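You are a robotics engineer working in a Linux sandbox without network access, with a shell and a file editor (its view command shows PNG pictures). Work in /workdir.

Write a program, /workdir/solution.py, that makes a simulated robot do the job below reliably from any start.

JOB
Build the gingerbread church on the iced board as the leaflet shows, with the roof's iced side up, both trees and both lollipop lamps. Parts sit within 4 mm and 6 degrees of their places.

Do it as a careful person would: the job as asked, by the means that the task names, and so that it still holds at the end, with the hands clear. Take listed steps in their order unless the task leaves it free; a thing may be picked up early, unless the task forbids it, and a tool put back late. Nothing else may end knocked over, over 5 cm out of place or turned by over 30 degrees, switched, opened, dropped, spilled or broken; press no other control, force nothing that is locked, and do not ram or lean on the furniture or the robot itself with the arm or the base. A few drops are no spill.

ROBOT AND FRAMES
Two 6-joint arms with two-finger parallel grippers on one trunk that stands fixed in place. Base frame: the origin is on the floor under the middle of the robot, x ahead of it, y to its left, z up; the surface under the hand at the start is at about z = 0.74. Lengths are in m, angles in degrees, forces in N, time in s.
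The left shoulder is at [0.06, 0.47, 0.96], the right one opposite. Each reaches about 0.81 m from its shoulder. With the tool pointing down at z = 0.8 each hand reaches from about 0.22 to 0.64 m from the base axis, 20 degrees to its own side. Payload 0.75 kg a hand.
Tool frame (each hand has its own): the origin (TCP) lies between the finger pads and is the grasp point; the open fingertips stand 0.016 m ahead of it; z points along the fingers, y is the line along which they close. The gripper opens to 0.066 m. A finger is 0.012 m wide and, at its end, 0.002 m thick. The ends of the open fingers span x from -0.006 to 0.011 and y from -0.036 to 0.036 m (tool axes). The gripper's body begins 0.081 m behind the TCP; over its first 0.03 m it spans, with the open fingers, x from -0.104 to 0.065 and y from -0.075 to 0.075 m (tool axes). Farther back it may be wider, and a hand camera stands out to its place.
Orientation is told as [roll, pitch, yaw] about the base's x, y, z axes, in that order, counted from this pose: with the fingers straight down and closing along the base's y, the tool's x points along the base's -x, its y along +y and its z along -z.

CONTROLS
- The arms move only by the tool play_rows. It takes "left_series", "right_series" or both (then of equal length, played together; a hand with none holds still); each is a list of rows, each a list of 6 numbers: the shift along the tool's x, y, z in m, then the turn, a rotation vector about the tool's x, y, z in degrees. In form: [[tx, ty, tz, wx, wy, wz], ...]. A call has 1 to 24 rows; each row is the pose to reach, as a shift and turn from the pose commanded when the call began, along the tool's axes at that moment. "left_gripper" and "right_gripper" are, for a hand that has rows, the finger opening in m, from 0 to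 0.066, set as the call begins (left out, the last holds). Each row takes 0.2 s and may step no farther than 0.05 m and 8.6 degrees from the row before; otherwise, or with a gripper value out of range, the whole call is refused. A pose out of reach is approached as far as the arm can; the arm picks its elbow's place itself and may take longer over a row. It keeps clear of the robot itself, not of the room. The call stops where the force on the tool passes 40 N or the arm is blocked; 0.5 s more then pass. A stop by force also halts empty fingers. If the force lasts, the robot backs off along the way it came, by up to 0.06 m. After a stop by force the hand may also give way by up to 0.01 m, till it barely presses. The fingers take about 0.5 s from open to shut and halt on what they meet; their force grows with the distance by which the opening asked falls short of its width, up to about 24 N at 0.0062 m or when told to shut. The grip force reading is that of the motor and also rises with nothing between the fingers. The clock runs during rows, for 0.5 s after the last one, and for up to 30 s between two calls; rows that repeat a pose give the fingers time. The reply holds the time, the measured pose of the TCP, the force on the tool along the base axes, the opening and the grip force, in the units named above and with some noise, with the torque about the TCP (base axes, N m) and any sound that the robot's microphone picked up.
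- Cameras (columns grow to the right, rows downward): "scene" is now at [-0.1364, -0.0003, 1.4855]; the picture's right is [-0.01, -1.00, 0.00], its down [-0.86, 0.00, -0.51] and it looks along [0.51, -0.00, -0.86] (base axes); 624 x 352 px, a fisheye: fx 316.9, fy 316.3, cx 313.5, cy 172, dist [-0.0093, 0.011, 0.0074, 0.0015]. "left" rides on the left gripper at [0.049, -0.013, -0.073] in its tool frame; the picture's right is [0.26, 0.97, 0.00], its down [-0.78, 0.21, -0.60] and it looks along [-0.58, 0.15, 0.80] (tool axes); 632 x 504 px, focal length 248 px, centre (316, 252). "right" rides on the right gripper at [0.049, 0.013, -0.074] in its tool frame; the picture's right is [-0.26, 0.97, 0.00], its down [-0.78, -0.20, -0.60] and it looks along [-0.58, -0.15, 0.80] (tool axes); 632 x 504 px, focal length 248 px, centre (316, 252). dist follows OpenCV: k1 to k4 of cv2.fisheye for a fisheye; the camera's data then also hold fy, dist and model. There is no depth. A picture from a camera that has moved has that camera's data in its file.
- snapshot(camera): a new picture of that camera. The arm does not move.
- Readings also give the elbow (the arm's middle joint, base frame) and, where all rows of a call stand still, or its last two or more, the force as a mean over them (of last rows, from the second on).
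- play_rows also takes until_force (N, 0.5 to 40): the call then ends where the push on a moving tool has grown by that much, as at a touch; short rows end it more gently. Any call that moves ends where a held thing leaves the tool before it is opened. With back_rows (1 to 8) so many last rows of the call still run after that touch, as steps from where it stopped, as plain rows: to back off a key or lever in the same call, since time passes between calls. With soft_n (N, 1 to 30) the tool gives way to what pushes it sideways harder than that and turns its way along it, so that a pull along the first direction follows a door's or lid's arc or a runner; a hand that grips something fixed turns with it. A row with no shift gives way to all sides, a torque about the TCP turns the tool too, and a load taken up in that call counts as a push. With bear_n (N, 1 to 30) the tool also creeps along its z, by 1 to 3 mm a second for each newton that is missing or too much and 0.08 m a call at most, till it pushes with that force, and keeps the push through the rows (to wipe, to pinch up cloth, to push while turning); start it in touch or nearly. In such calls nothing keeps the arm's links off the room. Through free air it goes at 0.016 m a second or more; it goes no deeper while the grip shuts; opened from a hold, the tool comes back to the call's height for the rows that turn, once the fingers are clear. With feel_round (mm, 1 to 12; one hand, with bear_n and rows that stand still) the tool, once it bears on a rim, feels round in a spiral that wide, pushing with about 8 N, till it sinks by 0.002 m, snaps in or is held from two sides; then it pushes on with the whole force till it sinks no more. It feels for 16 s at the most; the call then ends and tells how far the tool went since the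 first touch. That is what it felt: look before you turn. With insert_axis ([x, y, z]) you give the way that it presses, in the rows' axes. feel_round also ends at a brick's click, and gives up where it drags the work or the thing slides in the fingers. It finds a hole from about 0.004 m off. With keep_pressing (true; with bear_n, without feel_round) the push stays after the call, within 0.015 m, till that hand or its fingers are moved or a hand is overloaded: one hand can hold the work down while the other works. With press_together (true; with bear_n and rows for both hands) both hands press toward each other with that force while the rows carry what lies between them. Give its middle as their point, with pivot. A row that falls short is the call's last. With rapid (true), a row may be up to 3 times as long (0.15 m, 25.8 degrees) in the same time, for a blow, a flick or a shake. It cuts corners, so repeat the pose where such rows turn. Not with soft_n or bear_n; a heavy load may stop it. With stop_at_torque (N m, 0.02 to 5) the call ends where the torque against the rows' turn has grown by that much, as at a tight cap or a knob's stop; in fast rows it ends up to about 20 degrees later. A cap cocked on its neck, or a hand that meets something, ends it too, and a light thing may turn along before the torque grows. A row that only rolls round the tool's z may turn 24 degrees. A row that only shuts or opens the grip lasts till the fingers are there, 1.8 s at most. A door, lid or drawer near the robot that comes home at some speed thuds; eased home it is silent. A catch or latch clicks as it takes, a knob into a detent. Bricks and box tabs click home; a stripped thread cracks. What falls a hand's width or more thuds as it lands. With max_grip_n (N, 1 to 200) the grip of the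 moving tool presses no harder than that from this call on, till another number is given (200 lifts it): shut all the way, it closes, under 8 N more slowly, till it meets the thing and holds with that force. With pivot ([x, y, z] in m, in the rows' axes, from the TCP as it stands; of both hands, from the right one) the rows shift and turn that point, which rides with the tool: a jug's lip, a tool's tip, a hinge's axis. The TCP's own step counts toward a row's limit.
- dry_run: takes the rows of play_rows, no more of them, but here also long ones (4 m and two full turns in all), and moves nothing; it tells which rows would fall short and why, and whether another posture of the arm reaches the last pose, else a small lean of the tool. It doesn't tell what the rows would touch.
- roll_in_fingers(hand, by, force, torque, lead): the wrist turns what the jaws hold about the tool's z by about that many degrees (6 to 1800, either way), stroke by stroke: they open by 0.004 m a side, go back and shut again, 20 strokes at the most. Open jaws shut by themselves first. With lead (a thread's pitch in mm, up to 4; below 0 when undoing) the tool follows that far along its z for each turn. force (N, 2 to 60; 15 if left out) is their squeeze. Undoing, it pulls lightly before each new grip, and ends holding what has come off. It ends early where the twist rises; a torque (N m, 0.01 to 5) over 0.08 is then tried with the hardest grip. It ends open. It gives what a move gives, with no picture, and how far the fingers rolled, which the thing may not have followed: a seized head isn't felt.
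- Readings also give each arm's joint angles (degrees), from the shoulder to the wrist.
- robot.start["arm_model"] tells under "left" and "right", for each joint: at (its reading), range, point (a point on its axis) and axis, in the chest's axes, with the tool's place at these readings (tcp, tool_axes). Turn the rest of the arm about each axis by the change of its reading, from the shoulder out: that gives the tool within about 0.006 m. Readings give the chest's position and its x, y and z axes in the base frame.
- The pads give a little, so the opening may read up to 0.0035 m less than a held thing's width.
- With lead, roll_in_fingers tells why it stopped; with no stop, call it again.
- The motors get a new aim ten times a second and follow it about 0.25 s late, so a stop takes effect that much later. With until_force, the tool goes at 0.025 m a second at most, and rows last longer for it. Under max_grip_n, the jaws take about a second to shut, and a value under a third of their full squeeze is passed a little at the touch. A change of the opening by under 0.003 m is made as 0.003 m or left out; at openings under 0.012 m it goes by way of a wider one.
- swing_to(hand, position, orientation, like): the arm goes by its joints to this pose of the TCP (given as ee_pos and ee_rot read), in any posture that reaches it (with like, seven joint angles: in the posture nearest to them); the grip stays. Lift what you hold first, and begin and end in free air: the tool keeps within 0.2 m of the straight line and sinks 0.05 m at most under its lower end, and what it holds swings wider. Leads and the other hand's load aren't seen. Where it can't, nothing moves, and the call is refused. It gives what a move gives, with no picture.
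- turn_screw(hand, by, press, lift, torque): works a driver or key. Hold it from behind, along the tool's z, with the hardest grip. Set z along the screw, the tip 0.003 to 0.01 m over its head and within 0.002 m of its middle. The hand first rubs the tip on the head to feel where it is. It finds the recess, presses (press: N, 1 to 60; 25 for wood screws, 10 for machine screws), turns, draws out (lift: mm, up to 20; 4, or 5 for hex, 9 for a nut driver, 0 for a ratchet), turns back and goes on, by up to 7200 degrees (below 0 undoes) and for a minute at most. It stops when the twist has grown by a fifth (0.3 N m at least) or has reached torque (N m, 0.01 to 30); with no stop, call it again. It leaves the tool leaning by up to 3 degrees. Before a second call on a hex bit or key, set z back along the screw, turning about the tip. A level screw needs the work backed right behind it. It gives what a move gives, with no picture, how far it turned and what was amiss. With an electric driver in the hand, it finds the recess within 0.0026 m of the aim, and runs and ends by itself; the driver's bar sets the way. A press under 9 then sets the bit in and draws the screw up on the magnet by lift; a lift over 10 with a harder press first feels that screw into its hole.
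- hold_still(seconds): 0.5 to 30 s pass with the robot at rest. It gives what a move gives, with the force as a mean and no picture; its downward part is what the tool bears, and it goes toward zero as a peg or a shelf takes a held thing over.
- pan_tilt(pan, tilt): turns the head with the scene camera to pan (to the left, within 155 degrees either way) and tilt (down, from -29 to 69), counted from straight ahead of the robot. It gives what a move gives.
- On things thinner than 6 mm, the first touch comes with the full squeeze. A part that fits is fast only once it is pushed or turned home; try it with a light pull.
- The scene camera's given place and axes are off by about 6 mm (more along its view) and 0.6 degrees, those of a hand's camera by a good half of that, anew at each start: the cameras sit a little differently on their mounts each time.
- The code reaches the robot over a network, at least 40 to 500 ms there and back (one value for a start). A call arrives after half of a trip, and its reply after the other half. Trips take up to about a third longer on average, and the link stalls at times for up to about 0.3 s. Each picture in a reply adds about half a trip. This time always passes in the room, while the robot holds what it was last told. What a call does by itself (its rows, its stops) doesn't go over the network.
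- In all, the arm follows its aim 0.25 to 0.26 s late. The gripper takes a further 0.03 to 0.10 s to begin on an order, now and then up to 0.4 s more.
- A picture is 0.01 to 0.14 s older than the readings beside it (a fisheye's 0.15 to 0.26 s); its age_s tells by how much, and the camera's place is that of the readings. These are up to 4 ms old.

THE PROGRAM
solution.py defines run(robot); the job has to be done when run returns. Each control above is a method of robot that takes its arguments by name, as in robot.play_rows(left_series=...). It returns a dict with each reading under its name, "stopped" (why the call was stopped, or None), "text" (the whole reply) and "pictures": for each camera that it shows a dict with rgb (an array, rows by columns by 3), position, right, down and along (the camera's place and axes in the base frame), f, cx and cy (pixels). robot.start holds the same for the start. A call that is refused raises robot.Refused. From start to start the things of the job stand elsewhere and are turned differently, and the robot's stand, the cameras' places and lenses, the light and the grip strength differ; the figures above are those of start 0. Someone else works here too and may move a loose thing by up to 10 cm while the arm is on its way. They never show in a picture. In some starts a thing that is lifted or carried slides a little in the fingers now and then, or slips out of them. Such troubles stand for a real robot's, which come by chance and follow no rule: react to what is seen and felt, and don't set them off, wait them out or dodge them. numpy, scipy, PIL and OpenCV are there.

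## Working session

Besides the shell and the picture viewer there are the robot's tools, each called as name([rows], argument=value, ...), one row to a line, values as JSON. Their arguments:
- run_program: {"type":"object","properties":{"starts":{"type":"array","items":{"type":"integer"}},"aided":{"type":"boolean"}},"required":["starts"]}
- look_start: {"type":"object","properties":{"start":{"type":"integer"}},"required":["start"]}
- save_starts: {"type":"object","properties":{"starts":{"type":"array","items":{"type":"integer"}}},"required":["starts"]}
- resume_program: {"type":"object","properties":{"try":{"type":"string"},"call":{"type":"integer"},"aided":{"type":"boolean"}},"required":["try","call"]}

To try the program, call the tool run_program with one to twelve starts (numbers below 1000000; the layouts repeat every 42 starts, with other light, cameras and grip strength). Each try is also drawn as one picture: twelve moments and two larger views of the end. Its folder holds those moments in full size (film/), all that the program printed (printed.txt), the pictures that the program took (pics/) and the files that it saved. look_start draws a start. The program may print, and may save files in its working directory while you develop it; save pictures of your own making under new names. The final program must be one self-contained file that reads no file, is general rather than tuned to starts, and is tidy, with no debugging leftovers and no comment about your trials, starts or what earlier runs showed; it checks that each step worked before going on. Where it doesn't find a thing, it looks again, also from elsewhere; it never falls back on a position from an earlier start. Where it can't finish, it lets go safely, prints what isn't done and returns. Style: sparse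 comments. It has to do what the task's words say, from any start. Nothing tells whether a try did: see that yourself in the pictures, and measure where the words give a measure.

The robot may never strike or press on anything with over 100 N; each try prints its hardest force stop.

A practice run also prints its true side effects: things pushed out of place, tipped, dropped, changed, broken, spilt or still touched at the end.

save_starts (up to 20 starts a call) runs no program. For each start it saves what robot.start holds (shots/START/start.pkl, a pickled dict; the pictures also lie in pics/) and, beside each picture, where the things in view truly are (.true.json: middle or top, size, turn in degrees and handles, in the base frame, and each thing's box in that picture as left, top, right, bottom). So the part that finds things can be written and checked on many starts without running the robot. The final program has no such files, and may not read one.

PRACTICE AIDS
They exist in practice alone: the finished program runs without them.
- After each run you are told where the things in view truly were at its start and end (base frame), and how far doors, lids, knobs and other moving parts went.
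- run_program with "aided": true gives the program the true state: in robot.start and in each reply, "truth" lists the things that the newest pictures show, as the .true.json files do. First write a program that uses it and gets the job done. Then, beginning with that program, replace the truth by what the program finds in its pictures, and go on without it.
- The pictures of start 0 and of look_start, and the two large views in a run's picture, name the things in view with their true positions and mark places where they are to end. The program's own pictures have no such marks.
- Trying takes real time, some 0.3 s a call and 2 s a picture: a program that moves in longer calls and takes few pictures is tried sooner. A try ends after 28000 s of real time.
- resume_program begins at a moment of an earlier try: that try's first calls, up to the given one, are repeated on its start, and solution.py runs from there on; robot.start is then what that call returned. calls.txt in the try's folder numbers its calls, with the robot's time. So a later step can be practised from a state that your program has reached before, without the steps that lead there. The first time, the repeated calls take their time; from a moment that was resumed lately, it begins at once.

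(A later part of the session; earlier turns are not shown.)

```bash
cd /workdir && wc -l src/*.py && cat src/a_base.py src/b_shapes.py
```

```text
   286 src/a_base.py
   132 src/b_shapes.py
   167 src/c_edges.py
    66 src/d_kin.py
   236 src/e_world.py
   159 src/f_hand.py
    97 src/g_routes.py
   193 src/h_sight.py
   310 src/i_plan.py
   527 src/j_work.py
  2173 total
"""Builds the gingerbread church: model-based vision, a two-arm grasp planner and a joint-space servo."""
import contextlib
import functools
import itertools
import types

import cv2
import numpy as np
from scipy.linalg import block_diag
from scipy.sparse.csgraph import shortest_path
from scipy.spatial.transform import Rotation

DEG, MM = np.pi / 180, 1e-3
EYE = np.eye(4)
SIDES = ('left', 'right')
TABLE = 0.74


class Failed(Exception):
    """A step did not work."""


# ---------------------------------------------------------------- poses

def shift(x=0.0, y=0.0, z=0.0):
    """Translation, in mm."""
    T = np.eye(4)
    T[:3, 3] = x * MM, y * MM, z * MM
    return T


def turn(axis, degrees):
    i, j = {'x': (1, 2), 'y': (2, 0), 'z': (0, 1)}[axis]
    T = np.eye(4)
    T[i, i] = T[j, j] = np.cos(degrees * DEG)
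    T[j, i] = np.sin(degrees * DEG)
    T[i, j] = -T[j, i]
    return T


def pose(R, p):
    T = np.eye(4)
    T[:3, :3], T[:3, 3] = R, p
    return T


def moved(T, offset):
    return pose(T[:3, :3], T[:3, 3] + offset)


def inv(T):
    return pose(T[:3, :3].T, -T[:3, :3].T @ T[:3, 3])


def expm(d):
    return pose(cv2.Rodrigues(np.array(d[:3], float))[0], d[3:])


def logm(T):
    return np.r_[Rotation.from_matrix(T[:3, :3]).as_rotvec(), T[:3, 3]]


def apply(T, X):
    return X @ T[:3, :3].T + T[:3, 3]


def norm(v):
    return np.linalg.norm(v, axis=-1)


def unit(v):
    return v / np.maximum(norm(v), 1e-12)[..., None]


def dot(a, b):
    return np.einsum('...i,...i', a, b)


def share(weights):
    return np.divide(weights, np.sum(weights))


def adjoint(T):
    """Maps a twist (turn, shift) in the frame T to the base frame."""
    A = np.zeros((6, 6))
    A[:3, :3] = A[3:, 3:] = T[:3, :3]
    A[3:, :3] = np.cross(T[:3, 3], T[:3, :3].T).T
    return A


def apart(A, B):
    """Distance in mm and angle in degrees between two poses."""
    cosine = (np.sum(A[:3, :3] * B[:3, :3]) - 1) / 2
    return norm(A[:3, 3] - B[:3, 3]) / MM, np.arccos(np.clip(cosine, -1, 1)) / DEG


def heading(T):
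    return np.arctan2(T[1, 0], T[0, 0]) / DEG


# ---------------------------------------------------------------- shapes

BROWN, GREEN, WHITE, YELLOW, WAFFLE, BLUE, WOOD, BLACK, RED, ANY = range(10)
SMOOTH, SHARP, PIPING = range(3)
PLANES = 14


class Shape:
    """Convex solids (for sight lines and clearance) and sample points on their edges. Built in mm."""

    def __init__(self):
        self.samples, self.solids = [], []

    def add_solid(self, normals, corners, hue, at):
        normals, corners = unit(np.array(normals, float)) @ at[:3, :3].T, apply(at, np.array(corners) * MM)
        planes = np.c_[normals, (corners @ normals.T).max(0)]
        middle = (corners.min(0) + corners.max(0)) / 2
        self.solids.append((np.resize(planes, (PLANES, 4)), np.r_[middle, norm(corners - middle).max()], hue, corners))

    def add_samples(self, points, along, n1, n2, hue, kind, at, bevel=0.0):
        vectors = [np.broadcast_to(v, points.shape) @ at[:3, :3].T for v in (along, n1, n2)]
        self.samples.append(np.c_[apply(at, points * MM), *vectors, np.tile([bevel * MM, hue, kind], (len(points), 1))])

    def add_edge(self, a, b, n1, n2, hue, at, bevel=0.0, step=2.0):
        a, b, n1, n2 = (np.array(v, float) for v in (a, b, n1, n2))
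        count = int((norm(b - a) - 0.73) / step)
        if count:
            inset = bevel * (n1 + n2) / max(1 + n1 @ n2, 0.3)
            points = a + np.outer((np.arange(count) + 0.8) / (count + 0.6), b - a) - inset
            self.add_samples(points, unit(b - a), n1, n2, hue, SHARP, at, bevel)

    def add_piping(self, a, b, count, hue):
        """A thin line of icing between two points on a face that looks along -y."""
        a, b, face = np.array(a, float), np.array(b, float), (0, -1, 0)
        self.add_samples(a + np.outer((np.arange(count) + 0.5) / count, b - a), unit(b - a), face, face, hue, PIPING, EYE)

    def plate(self, outline, thick, hue, at=EYE, bevel=0.4, step=2.0):
        """A counter-clockwise outline in x and z, extruded along y."""
        P = np.insert(np.array(outline, float), 1, 0, axis=1)
        Q = np.roll(P, -1, 0)
        out = unit(np.cross([0, 1, 0], Q - P))
        half = np.array([0, thick / 2, 0])
        for k in range(len(P)):
            for s in (1, -1):
                self.add_edge(P[k] + s * half, Q[k] + s * half, out[k], (0, s, 0), hue, at, bevel, step)
            if np.cross(out[k - 1], out[k])[1] < -0.3:
                self.add_edge(P[k] - half, P[k] + half, out[k - 1], out[k], hue, at, bevel, step / 2)
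        levels = np.unique(P[:, 2].round(2))
        for low, high in zip(levels, levels[1:]):
            ks = [k for k in range(len(P)) if (P[k, 2] - (low + high) / 2) * (Q[k, 2] - (low + high) / 2) < 0]
            ends = {k: [P[k] + (Q[k] - P[k]) * (z - P[k, 2]) / (Q[k, 2] - P[k, 2]) for z in (low, high)] for k in ks}
            ks.sort(key=lambda k: ends[k][0][0] + ends[k][1][0])
            for a, b in zip(ks[::2], ks[1::2]):
                normals = [out[a], out[b], (0, 1, 0), (0, -1, 0), (0, 0, 1), (0, 0, -1)]
                self.add_solid(normals, [c + s * half for c in ends[a] + ends[b] for s in (1, -1)], hue, at)
        return self

    def box(self, size, hue, at=EYE, **more):
        """Stands on the origin of `at`."""
        x, y, z = size
        return self.plate([(-x / 2, 0), (x / 2, 0), (x / 2, z), (-x / 2, z)], y, hue, at, **more)

    def taper(self, sections, hue, at=EYE):
        """Solids between rectangles (z, x0, x1, y0, y1), without edge samples."""
        for a, b in zip(sections, sections[1:]):
            dz, dx0, dx1, dy0, dy1 = np.subtract(b, a) / (b[0] - a[0])
            normals = [(-1, 0, dx0), (1, 0, -dx1), (0, -1, dy0), (0, 1, -dy1), (0, 0, 1), (0, 0, -1)]
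            self.add_solid(normals, [(x, y, s[0]) for s in (a, b) for x in s[1:3] for y in s[3:]], hue, at)
        return self

    def lathe(self, profile, hue, at=EYE, step=2.0, solid=True):
        """Points (radius, z), from the bottom outward and up, spun about z."""
        P = np.array(profile, float)
        d = np.diff(P, axis=0)
        out = unit(np.c_[d[:, 1], -d[:, 0]])

        def spun(r, z, count):
            a = np.arange(count) * 2 * np.pi / count
            return np.c_[r * np.cos(a), r * np.sin(a), np.full(count, z)]

        for k in range(len(d)):
            if abs(out[k, 0]) > 0.1:
                count = max(1, int(norm(d[k]) / step + 0.03))
                for t in (np.arange(count) + 0.5) / count:
                    n = spun(*out[k], 24)
                    self.add_samples(spun(*(P[k] + t * d[k]), 24), n, n, n, hue, SMOOTH, at)
            if solid and d[k, 1] > 0:
                corners = np.r_[spun(*P[k], 12), spun(*P[k + 1], 12)]
                self.add_solid(np.r_[spun(*out[k], 24)[1::2], [(0, 0, 1), (0, 0, -1)]], corners, hue, at)
            if k and out[k - 1, 0] * out[k, 1] - out[k - 1, 1] * out[k, 0] > 0.45:
                count = max(12, int(2 * np.pi * P[k, 0] / step))
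                along = np.cross([0, 0, 1], spun(1, 0, count))
                self.add_samples(spun(*P[k], count), along, spun(*out[k - 1], count), spun(*out[k], count), hue, SHARP, at)
        return self

    def bead(self, radii, hue, at):
        k = np.arange(130) + 0.5
        z = 1 - k / 65
        ball = np.c_[np.sqrt(1 - z * z) * np.cos(2.39996 * k), np.sqrt(1 - z * z) * np.sin(2.39996 * k), z]
        n = unit(ball / radii)
        self.add_samples(ball * radii, n, n, n, hue, SMOOTH, at)
        normals = np.r_[np.eye(3), -np.eye(3), list(itertools.product((1, -1), repeat=3))] / radii
        self.add_solid(normals, ball * radii * 0.88, hue, at)
        return self

    def done(self):
        self.planes, self.balls, self.solid_hue = (np.array([s[k] for s in self.solids]) for k in range(3))
        self.corners = np.concatenate([s[3] for s in self.solids])
        S = np.concatenate(self.samples) if self.samples else np.zeros((0, 15))
        S = S[self.distance(S[:, :3]) + S[:, 12] > -0.15 * MM]
        self.points, self.along, self.n1, self.n2 = S[:, 0:3], S[:, 3:6], S[:, 6:9], S[:, 9:12]
        self.bevel, self.hue, self.kind = S[:, 12], S[:, 13].astype(int), S[:, 14].astype(int)
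        self.middle = (self.corners.min(0) + self.corners.max(0)) / 2
        self.radius = norm(self.corners - self.middle).max()
        grid = 12 * MM * np.stack(np.meshgrid(range(-6, 7), range(-3, 4), range(11)), -1).reshape(-1, 3)
        sparse = self.points[np.unique((self.points / (4 * MM)).round(), axis=0, return_index=True)[1]]
        self.skin = np.insert(np.r_[sparse, grid[self.distance(grid) < -MM]], 3, 0, axis=1)
        rng = np.random.default_rng(0)
        k = rng.choice(len(self.balls), 80, p=share(self.balls[:, 3] ** 1.5))
        self.core = np.array([rng.dirichlet(np.full(len(self.solids[j][3]), 0.2)) @ self.solids[j][3] for j in k])
        self.core_hue = self.solid_hue[k]
        return self

    def distance(self, X, reach=12 * MM):
        """Signed distance of points from the solids (never overestimated), capped at `reach`."""
        result = np.broadcast_to(reach, len(X)).copy()
        if len(X):
            centres, radii = self.balls[:, :3], self.balls[:, 3]
            k = np.nonzero(norm(centres - np.clip(centres, X.min(0), X.max(0))) < radii + result.max())[0]
            near = dot(X, X)[:, None] - 2 * X @ centres[k].T + dot(centres[k], centres[k])
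            i, j = np.nonzero(near < (radii[k] + result[:, None]) ** 2)
            planes = self.planes[k[j]]
            np.minimum.at(result, i, (np.einsum('ijk,ik->ij', planes[..., :3], X[i]) - planes[..., 3]).max(1, initial=-1))
        return result

    def clearance(self, skin, T=EYE, reach=25):
        """The least distance in mm between the solids and a skin at the pose T."""
        return (self.distance(apply(T, skin[:, :3]), reach * MM + skin[:, 3]) - skin[:, 3]).min() / MM


class Obstacles(Shape):
    """The solids of several placed shapes."""

    def __init__(self, placed):
        super().__init__()
        planes = [s.planes[..., :3] @ T[:3, :3].T for s, T in placed]
        self.planes = np.concatenate([np.dstack([n, s.planes[..., 3] + n @ T[:3, 3]]) for n, (s, T) in zip(planes, placed)])
        self.balls = np.concatenate([placed_skin(s.balls, T) for s, T in placed])


def placed_skin(skin, T):
    return np.c_[apply(T, skin[:, :3]), skin[:, 3]]


class Scenery:
    """Shapes at given poses, as seen from one eye point."""

    def __init__(self, placed, eye):
        self.placed = placed
        self.normals = np.concatenate([s.planes[..., :3] @ T[:3, :3].T for s, T in placed]).astype(np.float32)
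        self.heights = np.concatenate([s.planes[..., 3] - s.planes[..., :3] @ apply(inv(T), eye) for s, T in placed])
        self.heights = self.heights.astype(np.float32)
        self.centres = np.concatenate([apply(T, s.balls[:, :3]) for s, T in placed]) - eye
        radii = np.concatenate([s.balls[:, 3] for s, _ in placed])
        tangent = dot(self.centres, self.centres) - radii ** 2
        self.cone = np.where(tangent > 0, np.sqrt(np.abs(tangent)), -9).astype(np.float32)
        self.hue = np.r_[np.concatenate([s.solid_hue for s, _ in placed]), ANY]
        self.backdrop = (radii > 150 * MM) & (self.hue[:-1] != BLACK)
        self.owner = np.r_[np.concatenate([np.full(len(s.balls), k) for k, (s, _) in enumerate(placed)]), -1]

    def owner_of(self, shape, T):
        return next((k for k, (s, at) in enumerate(self.placed) if s is shape and np.allclose(at, T)), -2)

    def cast(self, rays):
        """Depth and index of the first solid along each unit ray (-1 for none). Slabs hide nothing that lies on them."""
        rays = rays.astype(np.float32)
        i, j = np.nonzero(rays @ self.centres.T.astype(np.float32) > self.cone)
        rate = dot(self.normals[j], rays[i, None])
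        t = self.heights[j] / np.where(rate == 0, 1e-9, rate)
        enter, leave = np.where(rate < 0, t, -9).max(1, initial=-9), np.where(rate < 0, 9, t).min(1, initial=9)
        hit = np.nonzero((enter < leave) & (enter > 0))[0]
        enter += 30 * MM * self.backdrop[j]
        hit = hit[np.argsort(-enter[hit])]
        depth, solid = np.full(len(rays), 9.0), np.full(len(rays), -1)
        depth[i[hit]], solid[i[hit]] = enter[hit], j[hit]
        return depth, solid


# ---------------------------------------------------------------- the kit (mm; plates stand on their origin, along x)

def mirrored(half):
    return half + [(-x, z) for x, z in half[::-1] if x]


def cookie(half, hue=BROWN):
    return Shape().plate(mirrored(half), 5.85, hue).done()


TIERS = [(25.9, 0), (25.9, 9.5), (18, 26), (21.8, 26), (13.4, 44), (16.4, 44)]
GABLE_U, NAVE_U, TOWER_U, AXIS_V = (-8.9, 101.1), 46.1, -73.9, 31.3
TREE_U, LAMP_U, FRONT_V = (21.1, 99.1), (-108.9, -50.9), -66.7
RACK_PITCH = (0, 66, 134, 200)
BOARD_SLAB = Shape().box((280, 215, 10), BLUE, shift(z=-10)).done()


def board_shape():
    s = Shape()
    s.solids += BOARD_SLAB.solids
    channels = [(shift(u, AXIS_V) @ turn('z', 90), np.arange(-4, 5) * 7.08, 66.7) for u in GABLE_U]
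    channels += [(shift(TOWER_U + u, AXIS_V) @ turn('z', 90), np.arange(-1.5, 2) * 6.9, 37.75) for u in (-20, 20)]
    channels += [(shift(u, FRONT_V), (-18.3, -10.7, 10.7, 18.3), 29.7) for u in TREE_U]
    for (at, beads, stop), e in itertools.product(channels, (1, -1)):
        s.bead((3.1, 5.15, 6), WHITE, at @ shift(e * stop, 0, 1.9))
        for x in beads:
            s.bead((4.67, 3.14, 6.1), WHITE, at @ shift(x, e * 6.6, 1.7))
    for u in LAMP_U:
        s.lathe([(9, 0), (9, 12.7), (4, 12.7)], WHITE, shift(u, FRONT_V))
    return s.done()


def tray_shape(x0, x1, y0, y1, racks, holders, cradles=()):
    s = Shape().box((x1 - x0, y1 - y0, 8), WOOD, shift((x0 + x1) / 2, (y0 + y1) / 2, -8))
    s.samples = []
    for (x, y, height), e in itertools.product(racks, (1, -1)):
        s.box((44.5, 5.6, height), WOOD, shift(x, y + e * 6.6), step=3)
    for x, y, radius, height in holders:
        s.lathe([(radius, 0), (radius, height), (4, height)], WOOD, shift(x, y))
    for x, y in cradles:
        s.box((8, 24, 12), WOOD, shift(x, y), step=30)
    return s.done()


def roof_shape():
    s, middle = Shape().plate(mirrored([(72.9, 0), (72.9, 73.9)]), 5.85, BROWN), np.array([0, -3.6, 36.95])
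    for e in (1, -1):
        s.add_piping(middle + (-69, 0, e * 32.9), middle + (69, 0, e * 32.9), 28, BROWN)
        s.add_piping(middle + (e * 69, 0, -32.9), middle + (e * 69, 0, 32.9), 16, BROWN)
        for x, z in itertools.product(np.arange(-3, 4), np.arange(-1.5, 2)):
            s.add_piping(*(middle + (18 * (x + t), 0, 16.5 * (z + e * t)) for t in (-0.5, 0.5)), 2, BROWN)
    return s.done()


def cap_shape():
    s = Shape().box((58, 58, 5), BROWN).box((32, 32, 6), BROWN, shift(z=-6))
    a = np.linspace(-45, 225, 19) * DEG
    s.lathe(np.c_[23.5 + 3.3 * np.cos(a), 8.3 + 4.7 * np.sin(a)], WHITE, solid=False)
    for k in range(12):
        corners = list(itertools.product((-2.2, 2.2), (-6, 6), (5, 11)))
        s.add_solid(np.r_[np.eye(3), -np.eye(3)], corners, WHITE, turn('z', 30 * k) @ shift(23.2))
    return s.done()


SHAPES = {
    'gable': cookie([(63, 0), (63, 61.7), (60.5, 64.2), (54.3, 57.6), (43.7, 68), (43.7, 33.6), (36.3, 33.6), (36.3, 75.5),
                     (0, 111.8)]),
    'nave wall': cookie([(51.3, 0), (51.3, 34.5), (58.7, 34.5), (58.7, 0), (69.9, 0), (69.9, 65.8)]),
    'lower tower wall': cookie([(33.9, 0), (33.9, 124.9), (23.7, 124.9), (23.7, 62), (16.3, 62), (16.3, 124.9)]),
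    'upper tower wall': cookie([(16.3, 0), (16.3, 63), (23.7, 63), (23.7, 0), (33.9, 0), (33.9, 124.9)]),
    'roof panel': roof_shape(),
    'lower tree half': cookie(TIERS + [(8, 61.7), (3.7, 61.7), (3.7, 33.6)], GREEN),
    'upper tree half': cookie([(3.7, 34.5), (3.7, 0)] + TIERS + [(0, 73.7)], GREEN),
    'cap': cap_shape(),
    'candy cane': Shape().lathe([(0, -65), (5.9, -65), (5.9, 65), (0, 65)], RED).done(),
    'spire': Shape().lathe([(0, 0), (19.6, 0), (19.6, 12.5), (8.8, 67.5)], WAFFLE)
                    .lathe([(0, 67.5), (8.5, 67.5), (8.5, 80.5), (4, 80.5)], WHITE).done(),
    'cross': Shape().plate(mirrored([(4.1, 0), (4.1, 19.3), (13.8, 19.3), (13.8, 27.6), (4.1, 27.6), (4.1, 37.7)]), 6.3,
                           YELLOW, step=1.5)
                    .lathe([(0.8, -12.5), (2, -10), (2, 0)], YELLOW, step=1.5).done(),
    'lollipop': Shape().lathe([(0, 0), (2.05, 0), (2.05, 48)], WHITE)
                       .lathe([(0, 48), (4.9, 48), (8.9, 52), (8.9, 64), (4, 69), (0, 69)], YELLOW, step=1.5).done(),
    'board': board_shape(),
    'left tray': tray_shape(-247, 79.6, -30, 230, [(0, y, 11.3) for y in RACK_PITCH] + [(-170, y, 11.3) for y in (134, 200)],
                            [(-210, 0, 10, 20), (-145, 0, 10, 20)], [(-215, 66), (-125, 66)]),
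    'right tray': tray_shape(-280, 44.6, -230, 30, [(x, -y, h) for y in RACK_PITCH for x, h in ((0, 20.3), (-115, 11.4))],
                             [(-230, -185, 9.5, 12)]),
}


# ---------------------------------------------------------------- the robot (mm; sections z, x0, x1, y0, y1)

FINGER = [(-76, -20, 20, 5, 29), (-52, -28, 31, 5, 29), (-40, -25, 22, 3, 27), (0, -8, 12, 0, 9), (15.7, -1.5, 8.5, 0, 2.6)]
PALM = [[(-112, -23, 23, -77, 77), (-73, -23, 23, -77, 77)], [(-96, 23, 66, -17, 17), (-76, 23, 66, -17, 17)],
        [(-140, -116, -20, -32, 32), (-90, -104, -20, -28, 28)], [(-205, -32, 32, -32, 32), (-112, -50, 36, -34, 34)]]


def robot_part(*stacks):
    """A shape with a skin of points (x, y, z, padding) for clearance checks, denser toward the fingertips."""
    s, skin = Shape(), []
    for sections in stacks:
        s.taper(sections, BLACK)
        z, table = sections[-1][0], np.array(sections, float)
        while z >= sections[0][0]:
            gap = 4.5 if -12 < z < 20 else 9 if -70 < z < 20 else 20
            x0, x1, y0, y1 = (np.interp(z, table[:, 0], table[:, k]) for k in range(1, 5))
            xs, ys = (np.linspace(a, b, int(np.ceil((b - a) / gap)) + 1) for a, b in ((x0, x1), (y0, y1)))
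            skin += [(x, y, z, 0.45 * (gap - 4.5)) for x in xs for y in ys if x in (x0, x1) or y in (y0, y1) or z == table[-1, 0]]
            z -= gap
    s.done().skin = np.array(skin) * MM
    return s


def link_part(start, end, radius):
    s = Shape().taper([(p[1], p[0] - radius, p[0] + radius, -radius, radius) for p in (start, end)], BLACK).done()
    s.skin = np.array([(x, 0, z, 1.25 * radius) for x, z in np.linspace(start, end, 9)]) * MM
    return s


FINGERS = robot_part(FINGER), robot_part([(z, x0, x1, -y1, -y0) for z, x0, x1, y0, y1 in FINGER])
PALM_SHAPE, UPPER_ARM_SHAPE, FOREARM_SHAPE = robot_part(*PALM), link_part((0, 0), (10, 320), 32), link_part((0, -10), (0, 315), 30)


def gripper(tool, opening):
    return [(PALM_SHAPE, tool), (FINGERS[0], tool @ shift(y=opening / 2)), (FINGERS[1], tool @ shift(y=-opening / 2))]


@functools.cache
def gripper_skin(opening):
    return np.concatenate([placed_skin(s.skin, T) for s, T in gripper(EYE, opening)])
```

```bash
cd /workdir && cat src/f_hand.py src/g_routes.py
```

```text
# ---------------------------------------------------------------- one arm

class Hand:
    """An arm with its calibration, its friction model and the pose last commanded."""

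    RESIDUAL = spread(0.06, 0.35)
    WIDE, THIN = 66, 5

    def __init__(self, world, side, reply):
        self.world, self.side = world, side
        self.joints = Joints(world, side)
        self.tool = Body(world, 'tool', self.joints, EYE, self.RESIDUAL)
        self.mount = inv(read_tool(reply, side)) @ read_camera(reply['pictures'][side])
        self.camera = Body(world, 'camera', self.tool, self.mount, spread(0.5, (3, 3, 5)))
        self.joints.q = self.command = inverse(side, read_tool(reply, side))[0]
        self.held, self.width, self.opening, self.force, self.adrift = None, 0, self.WIDE, 0, False
        # Per joint, how far the command leads it: a constant, dry friction, sag by weight, friction by weight.
        self.lead = np.array([[0] * 6, [0.33, 0.03, 0.22, 0.1, 0.12, 0.28], [0, 1.35, 1.15, 5.5, 3.3, 2], [0, 0.78, 0.2, 1.5, 0.5, 0]]).T * DEG
        self.lead_P = np.array([np.diag((0.15 * row + [0.05 * DEG, 0.05 * DEG, 0, 0]) ** 2) for row in self.lead])
        world.hands.append(self)

    @property
    def q(self):
        return self.joints.q + self.joints.local

    def read(self, tool):
        travel = apart(forward(self.side, self.joints.q), tool)
        self.joints.q = inverse(self.side, tool)[0]
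        self.world.fade(self.tool, np.exp(-(travel[0] / 150 + travel[1] / 40)), self.RESIDUAL)

    def empty(self, width):
        """Whether the shut fingers' readings rule out a thing this wide between them."""
        return self.force < 0.8 if width < self.THIN else self.opening < max(width - 6.5, 0.5)

    def solve(self, T):
        return inverse(self.side, T @ inv(self.tool.local))

    def arm(self, q):
        return list(zip((UPPER_ARM_SHAPE, FOREARM_SHAPE), links(self.side, q)[1:]))

    def placed(self):
        return self.arm(self.q) + gripper(self.tool.pose, self.opening)

    def skin(self, q, opening=None, loaded=True):
        frames = links(self.side, q)
        parts = [(UPPER_ARM_SHAPE.skin[5:], frames[1]), (FOREARM_SHAPE.skin, frames[2]),
                 (gripper_skin(round(opening or self.opening)), frames[5] @ self.tool.local)]
        if self.held and loaded:
            parts.append((self.held.shape.skin, frames[5] @ self.tool.local @ self.held.local))
        return np.concatenate([placed_skin(*p) for p in parts])

    def lead_terms(self, q, direction):
        load = weight_torques(self.side, q)
        return np.c_[np.ones(6), direction, load, direction * np.abs(load)]

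    def learn(self, direction, travel):
        """Updates the friction model of the joints that have just slid to a stop."""
        self.lead_P[:, 0, 0] += (0.01 * DEG) ** 2
        for j in np.nonzero(direction * travel > 0.3 * DEG)[0]:
            h, P = self.lead_terms(self.joints.q, direction)[j], self.lead_P[j]
            gain = P @ h / (h @ P @ h + (0.2 * DEG) ** 2)
            self.lead[j] += gain * np.clip(self.command[j] - self.joints.q[j] - h @ self.lead[j], -0.4 * DEG, 0.4 * DEG)
            P -= np.outer(gain, h @ P)


def eased(count):
    """Progress from 0 to 1 in steps of at most 1 / count, slower at both ends."""
    steps = np.r_[0.3, 0.65, np.ones(max(0, int(np.ceil(count - 2.05)))), 0.65, 0.3, 0.15] if count > 1 else np.array([0.6, 0.4])
    return np.cumsum(steps) / steps.sum()


def between(A, B, t):
    return pose(A[:3, :3] @ expm(t * logm(inv(A) @ B))[:3, :3], A[:3, 3] + t * (B[:3, 3] - A[:3, 3]))


class Motion:
    """Plays joint paths as rows and keeps the readings."""

    def __init__(self, robot):
        self.robot, self.world, self.reply = robot, World(), robot.start
        self.hands = [Hand(self.world, side, robot.start) for side in SIDES]

    def other(self, hand):
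        return self.hands[hand is self.hands[0]]

    def holder(self, part):
        return next((hand for hand in self.hands if hand.held is part), None)

    def note(self, reply):
        self.reply = reply
        for hand in self.hands:
            hand.read(read_tool(reply, hand.side))
            hand.opening, hand.force = reply[hand.side + '_opening'] / MM, reply[hand.side + '_gripper_force']

    def anchor(self, hand, q):
        """An absolute move, after which the commanded pose is known."""
        hand.command, hand.adrift = q + dot(hand.lead_terms(q, np.zeros(6)), hand.lead), True
        T = forward(hand.side, hand.command)
        angles = Rotation.from_matrix((T @ DOWN)[:3, :3]).as_euler('xyz', degrees=True)
        like = np.insert(q * READING_SIGN[hand.side] / DEG, 2, 0)
        with contextlib.suppress(self.robot.Refused):
            self.note(self.robot.swing_to(hand=hand.side, position=T[:3, 3].tolist(), orientation=angles.tolist(), like=like.tolist()))
            hand.adrift = bool(self.reply['stopped'])

    def play(self, hand, commands, opening=None, **options):
        if opening is not None:
            options[hand.side + '_gripper'] = float(opening * MM)
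        for k in range(0, len(commands), 24):
            chunk, origin = commands[k:k + 24], inv(forward(hand.side, hand.command))
            twists = [logm(origin @ forward(hand.side, q)) for q in chunk]
            rows = [np.r_[t[3:], t[:3] / DEG].tolist() for t in twists]
            try:
                self.note(self.robot.play_rows(**{hand.side + '_series': rows}, **options))
                trouble = self.reply['stopped'] or ('out of reach' if 'out of reach' in self.reply['text'] else None)
            except self.robot.Refused as refusal:
                trouble = str(refusal)
            if trouble:
                self.anchor(hand, hand.joints.q)
                raise Failed('the %s arm stopped: %s' % (hand.side, trouble))
            hand.command = chunk[-1]

    def follow(self, hand, path, hold=1, **options):
        """Plays true joint angles, leading each joint by its sag and by its drag the way it is going."""
        path = np.array([hand.q, *path]) - hand.joints.local
        direction, commands, turning = np.zeros(6), [], path[0].copy()
        for k in range(1, len(path)):
            ahead = path[min(k + 1, len(path) - 1)] - path[k - 1]
            new = np.where(np.abs(ahead) > 0.02 * DEG, np.sign(ahead), direction)
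            turning, direction = np.where(new != direction, path[k - 1], turning), new
            commands.append(path[k] + dot(hand.lead_terms(path[k], direction), hand.lead))
        self.play(hand, commands + commands[-1:] * hold, **options)
        hand.learn(direction, hand.joints.q - turning)

    def joint_path(self, hand, corners, pace):
        path = []
        for a, b in zip([hand.q] + corners, corners):
            poses = [forward(hand.side, a + t * (b - a)) for t in np.linspace(0, 1, 7)]
            mm, degrees = 6 * np.max([apart(A, B) for A, B in zip(poses, poses[1:])], axis=0)
            path += [a + t * (b - a) for t in eased(max(mm / pace, max(degrees, np.abs(b - a).max() / DEG) / 7))]
        return path

    def line_path(self, hand, A, B, pace):
        mm, degrees = apart(A, B)
        path, margin = hand.solve(np.array([between(A, B, t) for t in eased(max(mm / pace, degrees / 4))]))
        if margin.min() < -5 or np.abs(np.diff([hand.q, *path], axis=0)).max() > 25 * DEG:
            raise Failed('a straight move is out of reach')
        return list(path)

    def line(self, hand, T, pace=12, **options):
        self.follow(hand, self.line_path(hand, hand.tool.pose, T, pace), **options)

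    def sink(self, hand, mm):
        """Goes on straight down with the lead unchanged, which is steadier than a new move."""
        self.play(hand, list(hand.command - hand.q + self.line_path(hand, hand.tool.pose, shift(z=-mm) @ hand.tool.pose, 2)))

    def grip(self, hand, opening, rows=2, **options):
        self.play(hand, [hand.command] * rows, opening, **options)


# ---------------------------------------------------------------- getting about

PLATFORM = Shape().box((500, 1400, 130), BLACK, shift(-45, 0, 705), step=900).done()
MAST = Shape().box((300, 400, 900), BLACK, shift(-180, 0, 800), step=900).done()
ARM_BASE = Shape().box((210, 210, 90), BLACK, shift(z=-135), step=900).box((110, 110, 70), BLACK, shift(z=-45), step=900).done()
TABLE_TOP = Shape().box((1000, 1800, 60), WOOD, shift(600, 0, 680), step=900).done()
LEAFLET = Shape().box((60, 520, 340), WHITE, shift(110, -220, -8) @ turn('y', 15) @ shift(30), step=900).done()
UNSEEN = Shape().box((400, 1400, 90), WOOD, shift(400, 0, 740), step=900).done()


class Routes(Motion):
    """Moves through free air around everything that is known."""

    def __init__(self, robot):
        super().__init__(robot)
        self.rng = np.random.default_rng(0)
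        self.leaflet_anchor, self.surveyed = None, False

    def home(self, hand):
        return inverse(hand.side, shift(370, 450 if hand.side == 'left' else -450, 1070) @ DOWN)[0]

    def obstacles(self, without=(), arms=(), extra=()):
        placed = self.world.placed(without) + [(PLATFORM, EYE), (MAST, EYE), (TABLE_TOP, EYE), *extra]
        placed += [(ARM_BASE, moved(EYE, SHOULDER[side])) for side in SIDES] + [s for hand in arms for s in hand.placed()]
        if self.leaflet_anchor is not None:
            placed.append((LEAFLET, self.leaflet_anchor))
        return Obstacles(placed + ([] if self.surveyed else [(UNSEEN, EYE)]))

    def route(self, hand, goal, margin):
        """Corners of a joint-space path; it may come as close as its two ends are only near them."""
        obstacles = self.obstacles([hand.held], [self.other(hand)])
        ends = [hand.q, goal]
        end_poses = [forward(hand.side, q) for q in ends]
        end_room = [obstacles.clearance(hand.skin(q), reach=margin) for q in ends]
        if end_room[1] < 0:
            return None

        def free(q):
            T = forward(hand.side, q)
            need = min(margin, *(room - 1.5 + 0.12 * max(sum(apart(T, E)) - 15, 0) for E, room in zip(end_poses, end_room)))
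            return joint_margin(q) > -8 and obstacles.clearance(hand.skin(q), reach=margin) >= need - 0.01

        @functools.cache
        def passable(i, j):
            a, b = nodes[i], nodes[j]
            count = int(np.abs(b - a) @ [0.55, 0.55, 0.4, 0.25, 0.25, 0.12] / (16 * MM)) + 2
            return all(free(a + t * (b - a)) for t in self.rng.permutation(np.arange(1, count + 1) / count))

        vias = [moved(T @ shift(z=-back), [0, 0, up * MM] + inward * MM * unit(SHOULDER[hand.side] - T[:3, 3]))
                for T in end_poses for back, up, inward in ((0, 45, 0), (45, 0, 0), (30, 110, 30), (0, 200, 70), (110, 30, 30))]
        qs, margins = inverse(hand.side, np.array(vias))
        raised = [np.r_[a[0], a[1] - up * DEG, a[2], b[3:]] for a in ends for up, b in ((10, a), (30, ends[0]), (30, ends[1]))]
        nodes = ends + list(qs[margins > 0]) + raised + [self.home(hand)]
        for _ in range(3):
            Q = np.array(nodes) * [1, 1, 1, 0.5, 0.6, 0.35]
            lengths = norm(Q[:, None] - Q) + 0.12
            while True:
                before = shortest_path(lengths, indices=0, return_predecessors=True)[1]
                chain = [1]
                while before[chain[0]] >= 0:
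                    chain.insert(0, int(before[chain[0]]))
                bad = next((edge for edge in zip(chain, chain[1:]) if not passable(*edge)), None)
                if not bad:
                    break
                lengths[bad] = lengths[bad[::-1]] = 0
            if len(chain) > 1:
                return [nodes[k] for k in chain[1:]]
            mixes = [nodes[a] + (nodes[b] - nodes[a]) * self.rng.random(6) - [0, 0.3, 0, 0, 0, 0] * self.rng.random(6)
                     for a, b in self.rng.integers(len(nodes), size=(24, 2))]
            nearby = [end + self.rng.normal(0, 9 * DEG, 6) for _ in range(12) for end in ends]
            for samples in (mixes, nearby):
                nodes += [q for q in np.clip(samples, LOWEST, HIGHEST) if free(q)][:8]
        return None

    def travel(self, hand, goal, opening=None):
        """Moves to true joint angles if there is a free way."""
        present, hand.opening = hand.opening, opening or hand.opening
        corners = self.route(hand, goal, 22) or self.route(hand, goal, 10)
        hand.opening = present
        if corners:
            self.follow(hand, self.joint_path(hand, corners, 30 if hand.held else 42), opening=opening)
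            if hand.adrift or apart(forward(hand.side, goal), forward(hand.side, hand.q))[0] > 8:
                self.anchor(hand, goal - hand.joints.local)
        return bool(corners)

    def go(self, hand, T, opening=None):
        goal, margin = hand.solve(T)
        if margin < -3 or not self.travel(hand, goal, opening):
            raise Failed('no free way for the %s arm' % hand.side)

    def park(self, hand):
        """Sends the arm home; the other one makes way first if it has to."""
        if np.abs(hand.q - self.home(hand)).max() > 4 * DEG and not self.travel(hand, self.home(hand)):
            self.travel(self.other(hand), self.home(self.other(hand)))
            self.go(hand, forward(hand.side, self.home(hand)))
```

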